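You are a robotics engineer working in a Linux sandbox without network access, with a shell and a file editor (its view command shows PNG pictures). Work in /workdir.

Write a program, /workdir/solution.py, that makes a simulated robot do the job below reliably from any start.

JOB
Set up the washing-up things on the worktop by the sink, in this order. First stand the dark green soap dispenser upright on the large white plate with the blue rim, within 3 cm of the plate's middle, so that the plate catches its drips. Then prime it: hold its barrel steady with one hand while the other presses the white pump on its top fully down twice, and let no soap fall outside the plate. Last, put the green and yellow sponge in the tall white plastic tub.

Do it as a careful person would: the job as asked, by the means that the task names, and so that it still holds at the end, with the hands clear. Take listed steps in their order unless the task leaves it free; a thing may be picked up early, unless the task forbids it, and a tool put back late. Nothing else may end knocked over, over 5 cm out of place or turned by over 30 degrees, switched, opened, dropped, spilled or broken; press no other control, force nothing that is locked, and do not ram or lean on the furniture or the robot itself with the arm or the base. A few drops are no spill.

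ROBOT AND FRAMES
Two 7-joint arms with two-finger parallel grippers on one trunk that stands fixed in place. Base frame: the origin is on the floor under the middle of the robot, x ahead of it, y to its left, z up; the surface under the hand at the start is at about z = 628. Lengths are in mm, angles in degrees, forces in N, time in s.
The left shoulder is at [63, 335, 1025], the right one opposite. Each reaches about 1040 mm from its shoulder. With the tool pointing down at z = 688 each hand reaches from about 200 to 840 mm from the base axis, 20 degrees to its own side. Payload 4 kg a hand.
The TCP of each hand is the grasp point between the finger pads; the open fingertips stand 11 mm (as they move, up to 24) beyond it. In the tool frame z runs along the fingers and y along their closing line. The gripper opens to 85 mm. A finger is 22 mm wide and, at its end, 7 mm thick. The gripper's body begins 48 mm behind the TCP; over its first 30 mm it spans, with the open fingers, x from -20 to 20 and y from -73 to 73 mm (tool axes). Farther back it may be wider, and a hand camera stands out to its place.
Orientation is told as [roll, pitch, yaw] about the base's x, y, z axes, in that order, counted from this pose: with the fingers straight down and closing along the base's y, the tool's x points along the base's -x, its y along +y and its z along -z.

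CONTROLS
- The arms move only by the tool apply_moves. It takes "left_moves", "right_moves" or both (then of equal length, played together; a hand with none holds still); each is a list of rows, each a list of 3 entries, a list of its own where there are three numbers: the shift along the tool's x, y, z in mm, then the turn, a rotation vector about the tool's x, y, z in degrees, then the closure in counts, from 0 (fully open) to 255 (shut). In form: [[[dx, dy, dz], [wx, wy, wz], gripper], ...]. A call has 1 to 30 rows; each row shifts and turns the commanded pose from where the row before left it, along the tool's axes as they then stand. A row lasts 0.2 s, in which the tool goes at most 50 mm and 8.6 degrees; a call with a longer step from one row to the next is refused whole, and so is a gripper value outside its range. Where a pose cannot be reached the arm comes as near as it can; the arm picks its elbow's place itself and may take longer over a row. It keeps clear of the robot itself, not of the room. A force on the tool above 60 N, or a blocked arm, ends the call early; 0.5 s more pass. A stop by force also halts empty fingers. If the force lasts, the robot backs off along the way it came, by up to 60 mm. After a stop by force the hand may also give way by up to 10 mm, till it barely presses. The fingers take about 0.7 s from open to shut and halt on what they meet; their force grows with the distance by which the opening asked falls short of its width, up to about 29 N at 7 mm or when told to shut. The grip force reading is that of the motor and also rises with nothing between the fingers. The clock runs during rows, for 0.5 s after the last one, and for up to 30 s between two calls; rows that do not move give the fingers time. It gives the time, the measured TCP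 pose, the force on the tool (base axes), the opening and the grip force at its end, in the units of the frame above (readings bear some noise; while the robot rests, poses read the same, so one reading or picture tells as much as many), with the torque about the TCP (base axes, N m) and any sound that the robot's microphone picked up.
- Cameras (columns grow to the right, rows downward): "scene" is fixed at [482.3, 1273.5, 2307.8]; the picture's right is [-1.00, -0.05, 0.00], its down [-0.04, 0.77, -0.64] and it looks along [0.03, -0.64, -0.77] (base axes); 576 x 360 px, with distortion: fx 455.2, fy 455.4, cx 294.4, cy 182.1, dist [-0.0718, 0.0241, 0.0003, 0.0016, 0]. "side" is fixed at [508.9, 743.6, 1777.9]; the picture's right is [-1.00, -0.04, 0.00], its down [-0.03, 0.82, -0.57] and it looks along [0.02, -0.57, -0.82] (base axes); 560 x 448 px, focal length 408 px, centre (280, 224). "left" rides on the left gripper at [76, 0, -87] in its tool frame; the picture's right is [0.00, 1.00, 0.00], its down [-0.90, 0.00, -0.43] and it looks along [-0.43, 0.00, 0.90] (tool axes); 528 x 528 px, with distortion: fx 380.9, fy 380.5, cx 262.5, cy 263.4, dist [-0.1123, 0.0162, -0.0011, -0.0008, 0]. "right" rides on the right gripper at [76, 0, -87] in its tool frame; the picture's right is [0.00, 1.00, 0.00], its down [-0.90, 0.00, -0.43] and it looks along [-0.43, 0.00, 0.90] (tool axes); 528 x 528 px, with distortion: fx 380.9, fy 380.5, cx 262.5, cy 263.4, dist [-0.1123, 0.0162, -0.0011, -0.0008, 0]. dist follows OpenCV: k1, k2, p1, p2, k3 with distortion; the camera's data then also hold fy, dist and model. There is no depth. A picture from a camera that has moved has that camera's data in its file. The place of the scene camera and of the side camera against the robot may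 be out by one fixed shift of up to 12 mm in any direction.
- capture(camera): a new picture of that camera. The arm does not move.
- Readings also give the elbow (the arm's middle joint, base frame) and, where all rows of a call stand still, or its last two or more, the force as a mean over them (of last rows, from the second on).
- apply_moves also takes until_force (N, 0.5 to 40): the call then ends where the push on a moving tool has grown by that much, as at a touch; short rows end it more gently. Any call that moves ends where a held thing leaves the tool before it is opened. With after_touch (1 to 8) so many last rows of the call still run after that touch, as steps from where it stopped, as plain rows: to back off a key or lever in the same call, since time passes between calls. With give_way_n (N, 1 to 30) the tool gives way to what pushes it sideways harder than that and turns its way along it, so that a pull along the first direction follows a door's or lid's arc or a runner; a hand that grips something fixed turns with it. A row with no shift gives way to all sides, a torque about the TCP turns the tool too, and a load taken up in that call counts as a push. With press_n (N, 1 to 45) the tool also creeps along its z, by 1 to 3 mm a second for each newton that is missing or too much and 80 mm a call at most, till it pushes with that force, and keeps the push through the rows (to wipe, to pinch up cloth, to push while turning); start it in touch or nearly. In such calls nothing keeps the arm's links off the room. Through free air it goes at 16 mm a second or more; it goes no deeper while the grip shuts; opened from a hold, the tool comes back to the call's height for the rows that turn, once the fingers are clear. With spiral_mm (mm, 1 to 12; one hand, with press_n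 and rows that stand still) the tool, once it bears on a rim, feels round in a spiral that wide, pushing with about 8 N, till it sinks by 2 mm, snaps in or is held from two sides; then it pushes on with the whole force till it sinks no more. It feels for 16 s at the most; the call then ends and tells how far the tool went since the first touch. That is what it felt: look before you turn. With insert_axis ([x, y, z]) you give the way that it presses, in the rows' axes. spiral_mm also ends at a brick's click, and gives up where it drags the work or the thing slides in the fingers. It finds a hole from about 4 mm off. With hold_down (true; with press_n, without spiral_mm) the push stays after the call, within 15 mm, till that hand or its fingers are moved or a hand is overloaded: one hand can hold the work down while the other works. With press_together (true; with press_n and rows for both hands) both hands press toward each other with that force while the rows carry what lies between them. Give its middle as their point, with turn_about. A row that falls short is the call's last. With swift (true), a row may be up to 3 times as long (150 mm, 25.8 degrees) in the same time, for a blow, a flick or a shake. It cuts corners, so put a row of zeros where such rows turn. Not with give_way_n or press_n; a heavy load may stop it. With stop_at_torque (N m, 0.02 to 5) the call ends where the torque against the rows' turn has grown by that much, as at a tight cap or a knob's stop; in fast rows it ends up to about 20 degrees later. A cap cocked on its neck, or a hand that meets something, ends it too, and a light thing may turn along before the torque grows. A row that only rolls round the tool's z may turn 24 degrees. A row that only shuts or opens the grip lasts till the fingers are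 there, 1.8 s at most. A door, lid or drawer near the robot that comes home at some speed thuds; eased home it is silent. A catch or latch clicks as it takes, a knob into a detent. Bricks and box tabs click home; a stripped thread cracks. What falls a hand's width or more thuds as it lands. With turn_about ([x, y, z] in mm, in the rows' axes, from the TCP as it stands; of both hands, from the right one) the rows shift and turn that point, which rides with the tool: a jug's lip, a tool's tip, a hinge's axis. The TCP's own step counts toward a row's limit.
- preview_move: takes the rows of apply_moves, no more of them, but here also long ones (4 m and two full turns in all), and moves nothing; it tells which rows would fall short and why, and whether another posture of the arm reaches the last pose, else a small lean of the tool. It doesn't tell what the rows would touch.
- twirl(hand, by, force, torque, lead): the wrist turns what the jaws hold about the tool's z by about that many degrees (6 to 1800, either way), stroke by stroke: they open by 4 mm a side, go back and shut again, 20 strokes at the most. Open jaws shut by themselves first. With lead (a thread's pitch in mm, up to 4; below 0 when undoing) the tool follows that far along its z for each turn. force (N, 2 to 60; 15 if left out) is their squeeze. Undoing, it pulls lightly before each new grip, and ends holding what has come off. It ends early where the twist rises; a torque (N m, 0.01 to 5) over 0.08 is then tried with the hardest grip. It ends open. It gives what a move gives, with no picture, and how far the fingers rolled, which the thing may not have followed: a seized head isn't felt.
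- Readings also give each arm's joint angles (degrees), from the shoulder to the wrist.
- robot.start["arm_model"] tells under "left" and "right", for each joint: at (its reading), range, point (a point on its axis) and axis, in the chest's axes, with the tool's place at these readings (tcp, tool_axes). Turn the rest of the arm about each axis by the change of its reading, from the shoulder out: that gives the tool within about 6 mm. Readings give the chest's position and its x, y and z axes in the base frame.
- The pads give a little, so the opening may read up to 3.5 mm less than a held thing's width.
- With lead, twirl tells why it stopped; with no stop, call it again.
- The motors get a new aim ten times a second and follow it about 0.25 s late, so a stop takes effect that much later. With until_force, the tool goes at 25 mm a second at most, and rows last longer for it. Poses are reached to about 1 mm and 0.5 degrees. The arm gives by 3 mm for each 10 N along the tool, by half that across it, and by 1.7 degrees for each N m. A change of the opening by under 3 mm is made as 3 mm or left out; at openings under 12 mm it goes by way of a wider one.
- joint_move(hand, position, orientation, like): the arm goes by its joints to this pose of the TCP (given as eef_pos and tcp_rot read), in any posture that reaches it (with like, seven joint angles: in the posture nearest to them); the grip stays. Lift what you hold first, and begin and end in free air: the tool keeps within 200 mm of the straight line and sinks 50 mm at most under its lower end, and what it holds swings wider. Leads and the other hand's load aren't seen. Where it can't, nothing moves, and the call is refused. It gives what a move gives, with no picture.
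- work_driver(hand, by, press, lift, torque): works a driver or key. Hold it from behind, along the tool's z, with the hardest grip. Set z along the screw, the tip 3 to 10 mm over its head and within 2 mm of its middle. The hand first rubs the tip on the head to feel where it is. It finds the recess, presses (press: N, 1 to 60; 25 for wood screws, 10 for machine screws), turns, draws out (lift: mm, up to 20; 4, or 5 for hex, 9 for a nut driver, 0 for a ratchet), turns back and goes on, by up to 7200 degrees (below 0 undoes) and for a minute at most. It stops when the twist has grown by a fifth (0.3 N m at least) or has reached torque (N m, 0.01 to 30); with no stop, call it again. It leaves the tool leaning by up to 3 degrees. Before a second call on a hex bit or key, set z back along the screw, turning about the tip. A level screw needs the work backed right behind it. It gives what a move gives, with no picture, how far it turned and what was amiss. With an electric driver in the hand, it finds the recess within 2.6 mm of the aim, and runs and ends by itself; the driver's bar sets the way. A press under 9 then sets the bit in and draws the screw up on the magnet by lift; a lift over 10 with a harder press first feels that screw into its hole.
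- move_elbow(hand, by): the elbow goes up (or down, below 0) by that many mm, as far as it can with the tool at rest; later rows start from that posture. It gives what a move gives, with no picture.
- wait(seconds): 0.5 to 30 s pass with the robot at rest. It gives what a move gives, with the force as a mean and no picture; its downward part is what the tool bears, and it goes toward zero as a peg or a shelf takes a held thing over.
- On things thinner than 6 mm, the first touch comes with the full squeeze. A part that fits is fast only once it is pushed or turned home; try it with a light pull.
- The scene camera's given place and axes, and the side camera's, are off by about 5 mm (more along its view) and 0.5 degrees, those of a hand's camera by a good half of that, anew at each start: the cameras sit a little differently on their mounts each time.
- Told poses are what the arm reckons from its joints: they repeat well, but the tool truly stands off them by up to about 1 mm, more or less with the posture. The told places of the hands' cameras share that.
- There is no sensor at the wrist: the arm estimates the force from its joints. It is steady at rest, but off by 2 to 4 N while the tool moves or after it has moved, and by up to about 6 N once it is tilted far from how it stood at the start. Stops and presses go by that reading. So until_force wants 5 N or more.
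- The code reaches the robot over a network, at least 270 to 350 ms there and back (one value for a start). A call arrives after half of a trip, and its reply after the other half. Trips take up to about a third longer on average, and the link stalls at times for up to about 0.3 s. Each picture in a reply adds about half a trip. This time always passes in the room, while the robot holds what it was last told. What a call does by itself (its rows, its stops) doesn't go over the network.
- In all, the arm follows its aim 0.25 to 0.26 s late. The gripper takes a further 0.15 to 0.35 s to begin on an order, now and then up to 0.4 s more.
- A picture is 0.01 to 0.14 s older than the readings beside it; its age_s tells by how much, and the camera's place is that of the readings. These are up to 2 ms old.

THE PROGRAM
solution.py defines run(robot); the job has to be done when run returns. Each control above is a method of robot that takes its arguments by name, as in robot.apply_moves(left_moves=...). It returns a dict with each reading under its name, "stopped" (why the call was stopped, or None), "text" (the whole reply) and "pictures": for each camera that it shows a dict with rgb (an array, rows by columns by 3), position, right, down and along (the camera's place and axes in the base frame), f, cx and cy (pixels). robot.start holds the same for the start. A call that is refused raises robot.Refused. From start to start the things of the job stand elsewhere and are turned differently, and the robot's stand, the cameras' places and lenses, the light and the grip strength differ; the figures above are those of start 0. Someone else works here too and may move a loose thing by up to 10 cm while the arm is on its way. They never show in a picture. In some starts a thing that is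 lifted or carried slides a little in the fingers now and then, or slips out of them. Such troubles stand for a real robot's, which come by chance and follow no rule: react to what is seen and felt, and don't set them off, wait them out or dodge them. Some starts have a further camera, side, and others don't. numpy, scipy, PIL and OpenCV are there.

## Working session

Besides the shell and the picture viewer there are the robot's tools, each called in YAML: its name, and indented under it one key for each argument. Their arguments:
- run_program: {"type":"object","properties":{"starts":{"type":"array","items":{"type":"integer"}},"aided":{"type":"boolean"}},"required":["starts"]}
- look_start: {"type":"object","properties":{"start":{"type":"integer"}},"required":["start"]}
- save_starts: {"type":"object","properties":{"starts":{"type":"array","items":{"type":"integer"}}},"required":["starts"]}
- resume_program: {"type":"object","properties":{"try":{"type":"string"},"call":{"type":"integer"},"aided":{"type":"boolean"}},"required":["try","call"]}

Start 0 reads:
time: 0.0
left_eef_pos: [342.5, 155.6, 1181.5]
left_tcp_rot: [0.0, 0.0, 0.0]
left_wrist_force: [0.0, 0.0, 0.0]
left_moment: [0.0, 0.0, 0.0]
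left_finger_gap: 85.2
left_grip_force: 0.0
left_joint angles: [29.4, 2.9, -2.2, 78.7, 0.1, 98.4, 148.4]
left_elbow: [80.9, 324.1, 1444.8]
right_eef_pos: [341.0, -537.6, 1179.5]
right_tcp_rot: [0.1, 0.1, 0.0]
right_wrist_force: [0.0, 0.0, 0.0]
right_moment: [0.0, 0.0, 0.0]
right_finger_gap: 85.2
right_grip_force: 0.0
right_joint angles: [-6.4, 5.2, 34.5, 77.4, -3.0, 98.5, -139.5]
right_elbow: [99.9, -341.0, 1444.0]
chest position: [0.1, 0.1, 1024.7]
chest axes: [[1.0, -0.0002, 0.0], [0.0002, 1.0, 0.0], [0.0, 0.0, 1.0]]
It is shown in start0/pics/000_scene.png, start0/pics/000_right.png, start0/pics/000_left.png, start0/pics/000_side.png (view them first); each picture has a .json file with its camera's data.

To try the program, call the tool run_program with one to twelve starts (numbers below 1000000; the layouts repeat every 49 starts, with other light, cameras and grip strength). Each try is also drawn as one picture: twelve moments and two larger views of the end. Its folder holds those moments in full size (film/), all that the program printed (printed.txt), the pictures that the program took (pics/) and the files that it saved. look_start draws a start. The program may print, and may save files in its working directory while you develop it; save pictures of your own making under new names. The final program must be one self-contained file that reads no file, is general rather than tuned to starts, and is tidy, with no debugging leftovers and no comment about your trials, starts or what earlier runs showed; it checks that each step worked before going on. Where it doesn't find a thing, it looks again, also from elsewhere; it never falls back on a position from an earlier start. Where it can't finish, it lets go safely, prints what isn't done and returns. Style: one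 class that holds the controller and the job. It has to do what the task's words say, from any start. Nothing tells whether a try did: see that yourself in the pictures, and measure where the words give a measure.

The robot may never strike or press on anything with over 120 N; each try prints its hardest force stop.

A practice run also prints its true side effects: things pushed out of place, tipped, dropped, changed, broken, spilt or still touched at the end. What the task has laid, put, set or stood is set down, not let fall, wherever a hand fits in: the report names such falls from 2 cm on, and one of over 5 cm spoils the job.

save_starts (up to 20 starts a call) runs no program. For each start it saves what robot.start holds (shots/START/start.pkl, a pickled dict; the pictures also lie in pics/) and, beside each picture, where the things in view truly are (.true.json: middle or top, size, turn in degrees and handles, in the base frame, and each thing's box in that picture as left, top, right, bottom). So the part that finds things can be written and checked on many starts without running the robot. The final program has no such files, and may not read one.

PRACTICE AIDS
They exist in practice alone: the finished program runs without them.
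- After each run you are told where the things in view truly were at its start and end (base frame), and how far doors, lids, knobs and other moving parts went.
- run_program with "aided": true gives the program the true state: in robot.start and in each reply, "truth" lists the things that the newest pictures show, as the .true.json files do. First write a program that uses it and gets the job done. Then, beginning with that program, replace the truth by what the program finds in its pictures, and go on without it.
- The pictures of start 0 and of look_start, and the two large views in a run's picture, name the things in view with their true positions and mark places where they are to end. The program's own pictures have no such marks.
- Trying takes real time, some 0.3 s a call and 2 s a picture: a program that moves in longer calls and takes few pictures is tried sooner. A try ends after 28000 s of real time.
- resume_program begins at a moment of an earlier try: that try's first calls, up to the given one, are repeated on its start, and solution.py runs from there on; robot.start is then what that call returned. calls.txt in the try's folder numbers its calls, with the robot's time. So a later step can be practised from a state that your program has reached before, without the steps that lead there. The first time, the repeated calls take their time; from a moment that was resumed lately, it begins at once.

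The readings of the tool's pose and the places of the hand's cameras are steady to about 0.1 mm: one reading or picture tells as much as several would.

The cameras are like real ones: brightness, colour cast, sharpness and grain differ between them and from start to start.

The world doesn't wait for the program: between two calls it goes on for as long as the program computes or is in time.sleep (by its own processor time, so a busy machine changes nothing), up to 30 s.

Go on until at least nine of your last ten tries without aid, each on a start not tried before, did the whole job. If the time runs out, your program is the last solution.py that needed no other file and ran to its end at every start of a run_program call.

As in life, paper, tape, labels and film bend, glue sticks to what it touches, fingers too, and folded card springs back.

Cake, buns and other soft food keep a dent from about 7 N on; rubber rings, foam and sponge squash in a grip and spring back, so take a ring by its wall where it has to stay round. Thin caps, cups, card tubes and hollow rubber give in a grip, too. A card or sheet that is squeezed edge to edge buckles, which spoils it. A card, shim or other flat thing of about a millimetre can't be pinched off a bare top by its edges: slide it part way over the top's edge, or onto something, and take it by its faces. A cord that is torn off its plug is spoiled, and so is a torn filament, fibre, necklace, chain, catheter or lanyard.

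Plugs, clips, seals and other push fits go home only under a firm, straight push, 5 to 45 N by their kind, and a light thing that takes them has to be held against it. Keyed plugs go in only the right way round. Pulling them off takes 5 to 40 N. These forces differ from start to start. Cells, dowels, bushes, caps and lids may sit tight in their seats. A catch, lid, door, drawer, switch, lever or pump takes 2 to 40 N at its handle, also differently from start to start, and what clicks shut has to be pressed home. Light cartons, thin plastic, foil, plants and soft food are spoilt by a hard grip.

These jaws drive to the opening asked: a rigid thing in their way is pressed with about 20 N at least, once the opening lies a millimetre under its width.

```bash
cd /workdir; ls -laR . | head -50; cat start0/pics/*.json; nproc; python3 -V; pip list 2>/dev/null
```

```text
.:
total 16
drwxr-xr-x  4 agent agent 4096 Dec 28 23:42 .
drwxr-xr-x 22 root  root  4096 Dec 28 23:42 ..
drwxr-xr-x  2 agent agent 4096 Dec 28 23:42 pics
drwxr-xr-x  3 agent agent 4096 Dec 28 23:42 start0

./pics:
total 8
drwxr-xr-x 2 agent agent 4096 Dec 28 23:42 .
drwxr-xr-x 4 agent agent 4096 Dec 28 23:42 ..

./start0:
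total 12
drwxr-xr-x 3 agent agent 4096 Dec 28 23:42 .
drwxr-xr-x 4 agent agent 4096 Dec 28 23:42 ..
drwxr-xr-x 2 agent agent 4096 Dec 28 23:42 pics

./start0/pics:
total 1464
drwxr-xr-x 2 agent agent   4096 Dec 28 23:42 .
drwxr-xr-x 3 agent agent   4096 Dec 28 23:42 ..
-rw-r--r-- 1 agent agent    274 Jan  1  1970 000_left.json
-rw-r--r-- 1 agent agent 365977 Jan  1  1970 000_left.png
-rw-r--r-- 1 agent agent    275 Jan  1  1970 000_right.json
-rw-r--r-- 1 agent agent 389793 Jan  1  1970 000_right.png
-rw-r--r-- 1 agent agent    274 Jan  1  1970 000_scene.json
-rw-r--r-- 1 agent agent 304074 Jan  1  1970 000_scene.png
-rw-r--r-- 1 agent agent    197 Jan  1  1970 000_side.json
-rw-r--r-- 1 agent agent 404303 Jan  1  1970 000_side.png
{"position": [265.5, 156.0, 1268.4], "right": [0.001, 1.0, -0.0003], "down": [0.9027, -0.0008, 0.4304], "along": [0.4304, -0.0008, -0.9027], "f": 380.9, "cx": 262.5, "cy": 263.4, "fy": 380.5, "dist": [-0.1123, 0.0162, -0.0011, -0.0008, 0], "model": "radial", "age_s": 0.108}{"position": [265.1, -537.8, 1267.2], "right": [-0.0001, 1.0, 0.0015], "down": [0.9032, -0.0005, 0.4294], "along": [0.4294, 0.0014, -0.9032], "f": 380.9, "cx": 262.5, "cy": 263.4, "fy": 380.5, "dist": [-0.1123, 0.0162, -0.0011, -0.0008, 0], "model": "radial", "age_s": 0.106}{"position": [482.3, 1273.5, 2307.8], "right": [-0.9988, -0.0498, 0.0], "down": [-0.0384, 0.7702, -0.6367], "along": [0.0317, -0.6359, -0.7711], "f": 455.2, "cx": 294.4, "cy": 182.1, "fy": 455.4, "dist": [-0.0718, 0.0241, 0.0003, 0.0016, 0], "model": "radial", "age_s": 0.1}{"position": [508.9, 743.6, 1777.9], "right": [-0.9992, -0.0399, 0.0], "down": [-0.0327, 0.8197, -0.5719], "along": [0.0228, -0.5714, -0.8204], "f": 408.3, "cx": 280.0, "cy": 224.0, "age_s": 0.124}2
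Python 3.13.15
```

View /workdir/start0/pics/000_scene.png

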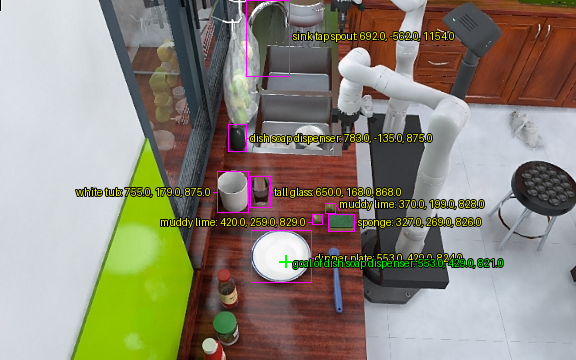

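View /workdir/start0/pics/000_right.png

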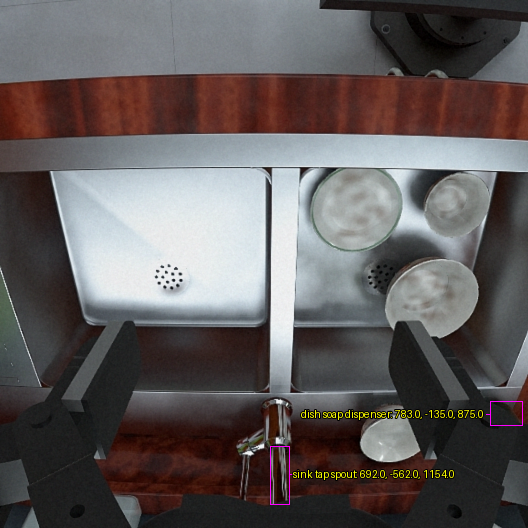

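View /workdir/start0/pics/000_left.png

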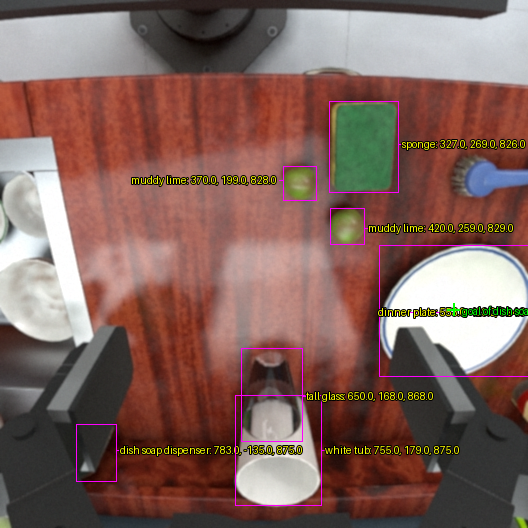

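View /workdir/start0/pics/000_side.png

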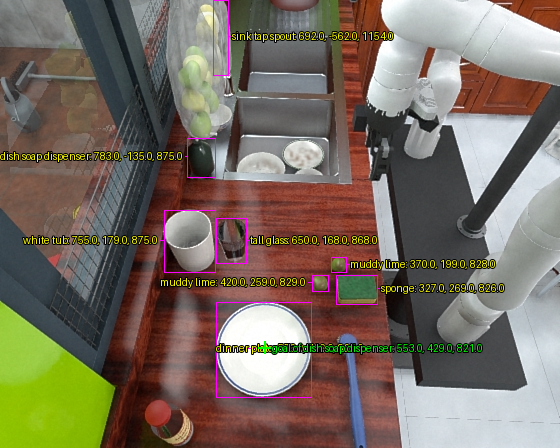

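save_starts:
  starts: [0,1,2,3,4,5,6,7,8,9,10,11,12,13,14,15,16,17,18,19]

```text
shots/0: start.pkl, pics/000_scene.true.json, pics/000_right.true.json, pics/000_left.true.json, pics/000_side.true.json
shots/1: start.pkl, pics/000_scene.true.json, pics/000_right.true.json, pics/000_left.true.json, pics/000_side.true.json
shots/2: start.pkl, pics/000_scene.true.json, pics/000_right.true.json, pics/000_left.true.json, pics/000_side.true.json
shots/3: start.pkl, pics/000_scene.true.json, pics/000_right.true.json, pics/000_left.true.json, pics/000_side.true.json
shots/4: start.pkl, pics/000_scene.true.json, pics/000_right.true.json, pics/000_left.true.json, pics/000_side.true.json
shots/5: start.pkl, pics/000_scene.true.json, pics/000_right.true.json, pics/000_left.true.json, pics/000_side.true.json
shots/6: start.pkl, pics/000_scene.true.json, pics/000_right.true.json, pics/000_left.true.json, pics/000_side.true.json
shots/7: start.pkl, pics/000_scene.true.json, pics/000_right.true.json, pics/000_left.true.json, pics/000_side.true.json
shots/8: start.pkl, pics/000_scene.true.json, pics/000_right.true.json, pics/000_left.true.json, pics/000_side.true.json
shots/9: start.pkl, pics/000_scene.true.json, pics/000_right.true.json, pics/000_left.true.json, pics/000_side.true.json
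shots/10: start.pkl, pics/000_scene.true.json, pics/000_right.true.json, pics/000_left.true.json, pics/000_side.true.json
shots/11: start.pkl, pics/000_scene.true.json, pics/000_right.true.json, pics/000_left.true.json, pics/000_side.true.json
shots/12: start.pkl, pics/000_scene.true.json, pics/000_right.true.json, pics/000_left.true.json, pics/000_side.true.json
shots/13: start.pkl, pics/000_scene.true.json, pics/000_right.true.json, pics/000_left.true.json, pics/000_side.true.json
shots/14: start.pkl, pics/000_scene.true.json, pics/000_right.true.json, pics/000_left.true.json, pics/000_side.true.json
shots/15: start.pkl, pics/000_scene.true.json, pics/000_right.true.json, pics/000_left.true.json, pics/000_side.true.json
shots/16: start.pkl, pics/000_scene.true.json, pics/000_right.true.json, pics/000_left.true.json, pics/000_side.true.json
shots/17: start.pkl, pics/000_scene.true.json, pics/000_right.true.json, pics/000_left.true.json, pics/000_side.true.json
shots/18: start.pkl, pics/000_scene.true.json, pics/000_right.true.json, pics/000_left.true.json, pics/000_side.true.json
shots/19: start.pkl, pics/000_scene.true.json, pics/000_right.true.json, pics/000_left.true.json, pics/000_side.true.json
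```

```bash
cd /workdir; ls shots/0 shots/0/pics; cat shots/0/pics/000_scene.true.json; echo; cat shots/0/pics/000_left.true.json; python3 -c "
import pickle
d=pickle.load(open('shots/0/start.pkl','rb'))
for k,v in d.items():
    if k=='pictures':
        for c,p in v.items():
            print(c,{a:(b if a!='rgb' else b.shape) for a,b in p.items()})
    else: print(k,repr(v))
"; python3 -c "
import numpy, scipy, cv2, PIL; print(numpy.__version__, scipy.__version__, cv2.__version__, PIL.__version__)"; python3 -c "import matplotlib"; python3 -c "import sklearn"; python3 -c "import torch"; which gcc g++; free -g
```

```text
shots/0:
pics
start.pkl

shots/0/pics:
000_left.json
000_left.png
000_left.true.json
000_right.json
000_right.png
000_right.true.json
000_scene.json
000_scene.png
000_scene.true.json
000_side.json
000_side.png
000_side.true.json
{"time_s": 0.0, "things": [{"name": "dish soap dispenser", "centre": [783.0, -135.0, 875.0], "size": [76.0, 76.0, 122.0], "yaw": -92.0, "tilt": 0, "foot_top_z": [814.0, 936.0], "box": [228, 124, 246, 151]}, {"name": "dinner plate", "centre": [553.0, 429.0, 824.0], "size": [220.0, 209.0, 29.0], "yaw": 166.0, "tilt": 0, "foot_top_z": [810.0, 839.0], "box": [251, 230, 311, 282]}, {"name": "sponge", "centre": [327.0, 269.0, 826.0], "corners": [[373.0, 241.0, 813.0], [370.0, 301.0, 813.0], [281.0, 296.0, 839.0], [284.0, 237.0, 813.0]], "top_z": 842.0, "box": [328, 214, 354, 231]}, {"name": "white tub", "centre": [755.0, 179.0, 875.0], "size": [116.0, 110.0, 130.0], "yaw": -90.0, "tilt": 0, "foot_top_z": [810.0, 940.0], "box": [217, 171, 248, 212]}, {"name": "sink tap spout", "centre": [692.0, -562.0, 1154.0], "handles": [[592.0, -640.0, 1142.0]], "moves": "turns", "axis": [0.0, 0.0, 1.0], "pivot": [750.0, -517.0, 904.0], "now": 0.0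, "shut_open": [0.0, 60.0], "box": [246, 0, 289, 76]}, {"name": "muddy lime", "centre": [370.0, 199.0, 828.0], "size": [39.0, 39.0, 35.0], "yaw": -90.0, "tilt": 0, "foot_top_z": [810.0, 845.0], "box": [325, 203, 335, 213]}, {"name": "muddy lime", "centre": [420.0, 259.0, 829.0], "size": [41.0, 41.0, 37.0], "yaw": -90.0, "tilt": 0, "foot_top_z": [810.0, 847.0], "box": [312, 214, 322, 224]}, {"name": "tall glass", "centre": [650.0, 168.0, 868.0], "size": [74.0, 75.0, 115.0], "yaw": -90.0, "tilt": 0, "foot_top_z": [810.0, 925.0], "box": [250, 176, 270, 207]}]}
{"time_s": 0.0, "things": [{"name": "dish soap dispenser", "centre": [783.0, -135.0, 875.0], "size": [76.0, 76.0, 122.0], "yaw": -92.0, "tilt": 0, "foot_top_z": [814.0, 936.0], "box": [76, 424, 116, 481]}, {"name": "dinner plate", "centre": [553.0, 429.0, 824.0], "size": [220.0, 209.0, 29.0], "yaw": 166.0, "tilt": 0, "foot_top_z": [810.0, 839.0], "box": [379, 245, 532, 376]}, {"name": "sponge", "centre": [327.0, 269.0, 826.0], "corners": [[373.0, 241.0, 813.0], [370.0, 301.0, 813.0], [281.0, 296.0, 839.0], [284.0, 237.0, 813.0]], "top_z": 842.0, "box": [329, 101, 398, 192]}, {"name": "white tub", "centre": [755.0, 179.0, 875.0], "size": [116.0, 110.0, 130.0], "yaw": -90.0, "tilt": 0, "foot_top_z": [810.0, 940.0], "box": [235, 395, 321, 505]}, {"name": "sink tap spout", "centre": [692.0, -562.0, 1154.0], "handles": [[592.0, -640.0, 1142.0]], "moves": "turns", "axis": [0.0, 0.0, 1.0], "pivot": [750.0, -517.0, 904.0], "now": 0.0, "shut_open": [0.0, 60.0]}, {"name": "muddy lime", "centre": [370.0, 199.0, 828.0], "size": [39.0, 39.0, 35.0], "yaw": -90.0, "tilt": 0, "foot_top_z": [810.0, 845.0], "box": [283, 166, 316, 200]}, {"name": "muddy lime", "centre": [420.0, 259.0, 829.0], "size": [41.0, 41.0, 37.0], "yaw": -90.0, "tilt":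 0, "foot_top_z": [810.0, 847.0], "box": [330, 208, 364, 244]}, {"name": "tall glass", "centre": [650.0, 168.0, 868.0], "size": [74.0, 75.0, 115.0], "yaw": -90.0, "tilt": 0, "foot_top_z": [810.0, 925.0], "box": [241, 348, 302, 441]}]}stopped None
text 'time: 0.0\nleft_eef_pos: [342.5, 155.6, 1181.5]\nleft_tcp_rot: [0.0, 0.0, 0.0]\nleft_wrist_force: [0.0, 0.0, 0.0]\nleft_moment: [0.0, 0.0, 0.0]\nleft_finger_gap: 85.2\nleft_grip_force: 0.0\nleft_joint angles: [29.4, 2.9, -2.2, 78.7, 0.1, 98.4, 148.4]\nleft_elbow: [80.9, 324.1, 1444.8]\nright_eef_pos: [341.0, -537.6, 1179.5]\nright_tcp_rot: [0.1, 0.1, 0.0]\nright_wrist_force: [0.0, 0.0, 0.0]\nright_moment: [0.0, 0.0, 0.0]\nright_finger_gap: 85.2\nright_grip_force: 0.0\nright_joint angles: [-6.4, 5.2, 34.5, 77.4, -3.0, 98.5, -139.5]\nright_elbow: [99.9, -341.0, 1444.0]\nchest position: [0.1, 0.1, 1024.7]\nchest axes: [[1.0, -0.0002, 0.0], [0.0002, 1.0, 0.0], [0.0, 0.0, 1.0]]'
time 0.0
left_eef_pos [342.5, 155.6, 1181.5]
left_tcp_rot [0.0, 0.0, 0.0]
left_wrist_force [0.0, 0.0, 0.0]
left_moment [0.0, 0.0, 0.0]
left_finger_gap 85.2
left_grip_force 0.0
left_joint angles [29.4, 2.9, -2.2, 78.7, 0.1, 98.4, 148.4]
left_elbow [80.9, 324.1, 1444.8]
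right_eef_pos [341.0, -537.6, 1179.5]
right_tcp_rot [0.1, 0.1, 0.0]
right_wrist_force [0.0, 0.0, 0.0]
right_moment [0.0, 0.0, 0.0]
right_finger_gap 85.2
right_grip_force 0.0
right_joint angles [-6.4, 5.2, 34.5, 77.4, -3.0, 98.5, -139.5]
right_elbow [99.9, -341.0, 1444.0]
chest position [0.1, 0.1, 1024.7]
chest axes [[1.0, -0.0002, 0.0], [0.0002, 1.0, 0.0], [0.0, 0.0, 1.0]]
scene {'position': array([ 482.3, 1273.5, 2307.8]), 'right': array([-0.9988, -0.0498,  0.    ]), 'down': array([-0.0384,  0.7702, -0.6367]), 'along': array([ 0.0317, -0.6359, -0.7711]), 'f': 455.2, 'cx': 294.4, 'cy': 182.1, 'fy': 455.4, 'dist': array([-0.0718,  0.0241,  0.0003,  0.0016,  0.    ]), 'model': 'radial', 'age_s': 0.1, 'rgb': (360, 576, 3)}
right {'position': array([ 265.1, -537.8, 1267.2]), 'right': array([-1.0e-04,  1.0e+00,  1.5e-03]), 'down': array([ 9.032e-01, -5.000e-04,  4.294e-01]), 'along': array([ 0.4294,  0.0014, -0.9032]), 'f': 380.9, 'cx': 262.5, 'cy': 263.4, 'fy': 380.5, 'dist': array([-0.1123,  0.0162, -0.0011, -0.0008,  0.    ]), 'model': 'radial', 'age_s': 0.106, 'rgb': (528, 528, 3)}
left {'position': array([ 265.5,  156. , 1268.4]), 'right': array([ 1.e-03,  1.e+00, -3.e-04]), 'down': array([ 9.027e-01, -8.000e-04,  4.304e-01]), 'along': array([ 4.304e-01, -8.000e-04, -9.027e-01]), 'f': 380.9, 'cx': 262.5, 'cy': 263.4, 'fy': 380.5, 'dist': array([-0.1123,  0.0162, -0.0011, -0.0008,  0.    ]), 'model': 'radial', 'age_s': 0.108, 'rgb': (528, 528, 3)}
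side {'position': array([ 508.9,  743.6, 1777.9]), 'right': array([-0.9992, -0.0399,  0.    ]), 'down': array([-0.0327,  0.8197, -0.5719]), 'along': array([ 0.0228, -0.5714, -0.8204]), 'f': 408.3, 'cx': 280.0, 'cy': 224.0, 'age_s': 0.124, 'rgb': (448, 560, 3)}
arm_model {'left': {'at': [29.41, 2.91, -2.2, 78.7, 0.11, 98.37, 148.42], 'range': [[-175.0, 175.0], [-126.0, 126.0], [-175.0, 175.0], [2.0, 145.0], [-175.0, 175.0], [-117.0, 117.0], [-175.0, 175.0]], 'point': [[60.0, 330.0, -128.4], [62.6, 334.7, 0.0], [75.1, 335.0, 210.1], [81.0, 324.3, 420.2], [253.3, 210.9, 450.7], [342.5, 155.8, 466.1], [342.4, 155.6, 298.7]], 'axis': [[0.0, 0.0, -1.0], [0.4911, 0.8711, 0.0], [0.0442, -0.0249, 0.9987], [0.5241, 0.8516, -0.0019], [0.8427, -0.5183, 0.146], [0.5239, 0.8518, -0.0001], [0.0003, -0.0003, -1.0]], 'slides': [False, False, False, False, False, False, False], 'tcp': [342.5, 155.6, 156.6], 'tool_axes': [[-1.0, 0.0002, -0.0003], [0.0002, 1.0, -0.0003], [0.0003, -0.0003, -1.0]]}, 'right': {'at': [-6.44, 5.15, 34.55, 77.35, -2.97, 98.47, -139.5], 'range': [[-175.0, 175.0], [-126.0, 126.0], [-175.0, 175.0], [2.0, 145.0], [-175.0, 175.0], [-117.0, 117.0], [-175.0, 175.0]], 'point': [[60.0, -330.0, -128.4], [59.4, -335.3, 0.0], [77.5, -343.8, 209.5], [100.4, -341.1, 418.7], [261.5, -470.1, 448.8], [341.3, -537.9, 464.3], [341.3, -537.6, 296.8]], 'axis': [[0.0, 0.0, 1.0], [0.1122, 0.9937, 0.0], [-0.0892, 0.0101, -0.996], [0.6536, 0.7551, -0.0509], [-0.7528, 0.6418, -0.1459], [0.6487, 0.761, 0.0004], [0.0009, -0.0013, 1.0]], 'slides': [False, False, False, False, False, False, False], 'tcp': [341.2, -537.4, 154.8], 'tool_axes': [[-1.0, -0.0009, 0.0009], [-0.0009, 1.0, 0.0013], [-0.0009, 0.0013, -1.0]]}}
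2.3.5 1.16.1 4.12.0 12.3.0
               total        used        free      shared  buff/cache   available
Mem:               3           0           3           0           0           3
Swap:              0           0           0Traceback (most recent call last):
  File "<string>", line 1, in <module>
    import matplotlib
ModuleNotFoundError: No module named 'matplotlib'
Traceback (most recent call last):
  File "<string>", line 1, in <module>
    import sklearn
ModuleNotFoundError: No module named 'sklearn'
Traceback (most recent call last):
  File "<string>", line 1, in <module>
    import torch
ModuleNotFoundError: No module named 'torch'
which: no gcc in (/usr/local/sbin:/usr/local/bin:/usr/sbin:/usr/bin:/sbin:/bin)
which: no g++ in (/usr/local/sbin:/usr/local/bin:/usr/sbin:/usr/bin:/sbin:/bin)
```

save_starts:
  starts: [20,21,22,23,24,25,26,27,28,29,30,31,32,33,34,35,36,37,38,39]

```text
shots/20: start.pkl, pics/000_scene.true.json, pics/000_right.true.json, pics/000_left.true.json, pics/000_side.true.json
shots/21: start.pkl, pics/000_scene.true.json, pics/000_right.true.json, pics/000_left.true.json, pics/000_side.true.json
shots/22: start.pkl, pics/000_scene.true.json, pics/000_right.true.json, pics/000_left.true.json, pics/000_side.true.json
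shots/23: start.pkl, pics/000_scene.true.json, pics/000_right.true.json, pics/000_left.true.json, pics/000_side.true.json
shots/24: start.pkl, pics/000_scene.true.json, pics/000_right.true.json, pics/000_left.true.json, pics/000_side.true.json
shots/25: start.pkl, pics/000_scene.true.json, pics/000_right.true.json, pics/000_left.true.json, pics/000_side.true.json
shots/26: start.pkl, pics/000_scene.true.json, pics/000_right.true.json, pics/000_left.true.json, pics/000_side.true.json
shots/27: start.pkl, pics/000_scene.true.json, pics/000_right.true.json, pics/000_left.true.json, pics/000_side.true.json
shots/28: start.pkl, pics/000_scene.true.json, pics/000_right.true.json, pics/000_left.true.json, pics/000_side.true.json
shots/29: start.pkl, pics/000_scene.true.json, pics/000_right.true.json, pics/000_left.true.json, pics/000_side.true.json
shots/30: start.pkl, pics/000_scene.true.json, pics/000_right.true.json, pics/000_left.true.json, pics/000_side.true.json
shots/31: start.pkl, pics/000_scene.true.json, pics/000_right.true.json, pics/000_left.true.json, pics/000_side.true.json
shots/32: start.pkl, pics/000_scene.true.json, pics/000_right.true.json, pics/000_left.true.json, pics/000_side.true.json
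shots/33: start.pkl, pics/000_scene.true.json, pics/000_right.true.json, pics/000_left.true.json, pics/000_side.true.json
shots/34: start.pkl, pics/000_scene.true.json, pics/000_right.true.json, pics/000_left.true.json, pics/000_side.true.json
shots/35: start.pkl, pics/000_scene.true.json, pics/000_right.true.json, pics/000_left.true.json, pics/000_side.true.json
shots/36: start.pkl, pics/000_scene.true.json, pics/000_right.true.json, pics/000_left.true.json, pics/000_side.true.json
shots/37: start.pkl, pics/000_scene.true.json, pics/000_right.true.json, pics/000_left.true.json, pics/000_side.true.json
shots/38: start.pkl, pics/000_scene.true.json, pics/000_right.true.json, pics/000_left.true.json, pics/000_side.true.json
shots/39: start.pkl, pics/000_scene.true.json, pics/000_right.true.json, pics/000_left.true.json, pics/000_side.true.json
```

save_starts:
  starts: [40,41,42,43,44,45,46,47,48,49,50,51,52,53,54,55,56,57,58,59]

```text
shots/40: start.pkl, pics/000_scene.true.json, pics/000_right.true.json, pics/000_left.true.json, pics/000_side.true.json
shots/41: start.pkl, pics/000_scene.true.json, pics/000_right.true.json, pics/000_left.true.json, pics/000_side.true.json
shots/42: start.pkl, pics/000_scene.true.json, pics/000_right.true.json, pics/000_left.true.json, pics/000_side.true.json
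shots/43: start.pkl, pics/000_scene.true.json, pics/000_right.true.json, pics/000_left.true.json, pics/000_side.true.json
shots/44: start.pkl, pics/000_scene.true.json, pics/000_right.true.json, pics/000_left.true.json, pics/000_side.true.json
shots/45: start.pkl, pics/000_scene.true.json, pics/000_right.true.json, pics/000_left.true.json, pics/000_side.true.json
shots/46: start.pkl, pics/000_scene.true.json, pics/000_right.true.json, pics/000_left.true.json, pics/000_side.true.json
shots/47: start.pkl, pics/000_scene.true.json, pics/000_right.true.json, pics/000_left.true.json, pics/000_side.true.json
shots/48: start.pkl, pics/000_scene.true.json, pics/000_right.true.json, pics/000_left.true.json, pics/000_side.true.json
shots/49: start.pkl, pics/000_scene.true.json, pics/000_right.true.json, pics/000_left.true.json, pics/000_side.true.json
shots/50: start.pkl, pics/000_scene.true.json, pics/000_right.true.json, pics/000_left.true.json, pics/000_side.true.json
shots/51: start.pkl, pics/000_scene.true.json, pics/000_right.true.json, pics/000_left.true.json, pics/000_side.true.json
shots/52: start.pkl, pics/000_scene.true.json, pics/000_right.true.json, pics/000_left.true.json, pics/000_side.true.json
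shots/53: start.pkl, pics/000_scene.true.json, pics/000_right.true.json, pics/000_left.true.json, pics/000_side.true.json
shots/54: start.pkl, pics/000_scene.true.json, pics/000_right.true.json, pics/000_left.true.json, pics/000_side.true.json
shots/55: start.pkl, pics/000_scene.true.json, pics/000_right.true.json, pics/000_left.true.json, pics/000_side.true.json
shots/56: start.pkl, pics/000_scene.true.json, pics/000_right.true.json, pics/000_left.true.json, pics/000_side.true.json
shots/57: start.pkl, pics/000_scene.true.json, pics/000_right.true.json, pics/000_left.true.json, pics/000_side.true.json
shots/58: start.pkl, pics/000_scene.true.json, pics/000_right.true.json, pics/000_left.true.json, pics/000_side.true.json
shots/59: start.pkl, pics/000_scene.true.json, pics/000_right.true.json, pics/000_left.true.json, pics/000_side.true.json
```

```bash
cd /workdir; mkdir -p tools out; cat > tools/summ.py <<'E'
import pickle,json,glob,os,sys
for s in range(60):
    if not os.path.exists(f'shots/{s}'): continue
    d=pickle.load(open(f'shots/{s}/start.pkl','rb'))
    T={}
    for f in glob.glob(f'shots/{s}/pics/*.true.json'):
        for t in json.load(open(f))['things']:
            T.setdefault((t['name'],tuple(t['centre'])),t)
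    o=f"{s:2d} {[k for k in ('scene','side') if k in d]} L{d['left_eef_pos']} R{d['right_eef_pos']} ch{d['chest position']} sc{d['scene']['position']}\n     "
    for (n,c),t in sorted(T.items()):
        o+=f" {n.split()[-1]}{list(map(int,c))}"
        if n in('dish soap dispenser','dinner plate','white tub'): o+=f"{list(map(int,t['size']))}y{int(t['yaw'])}"
    print(o)
E
python3 tools/summ.py
```

```text
Traceback (most recent call last):
  File "/workdir/tools/summ.py", line 9, in <module>
    o=f"{s:2d} {[k for k in ('scene','side') if k in d]} L{d['left_eef_pos']} R{d['right_eef_pos']} ch{d['chest position']} sc{d['scene']['position']}\n     "
                                                                                                                               ~^^^^^^^^^
KeyError: 'scene'
```

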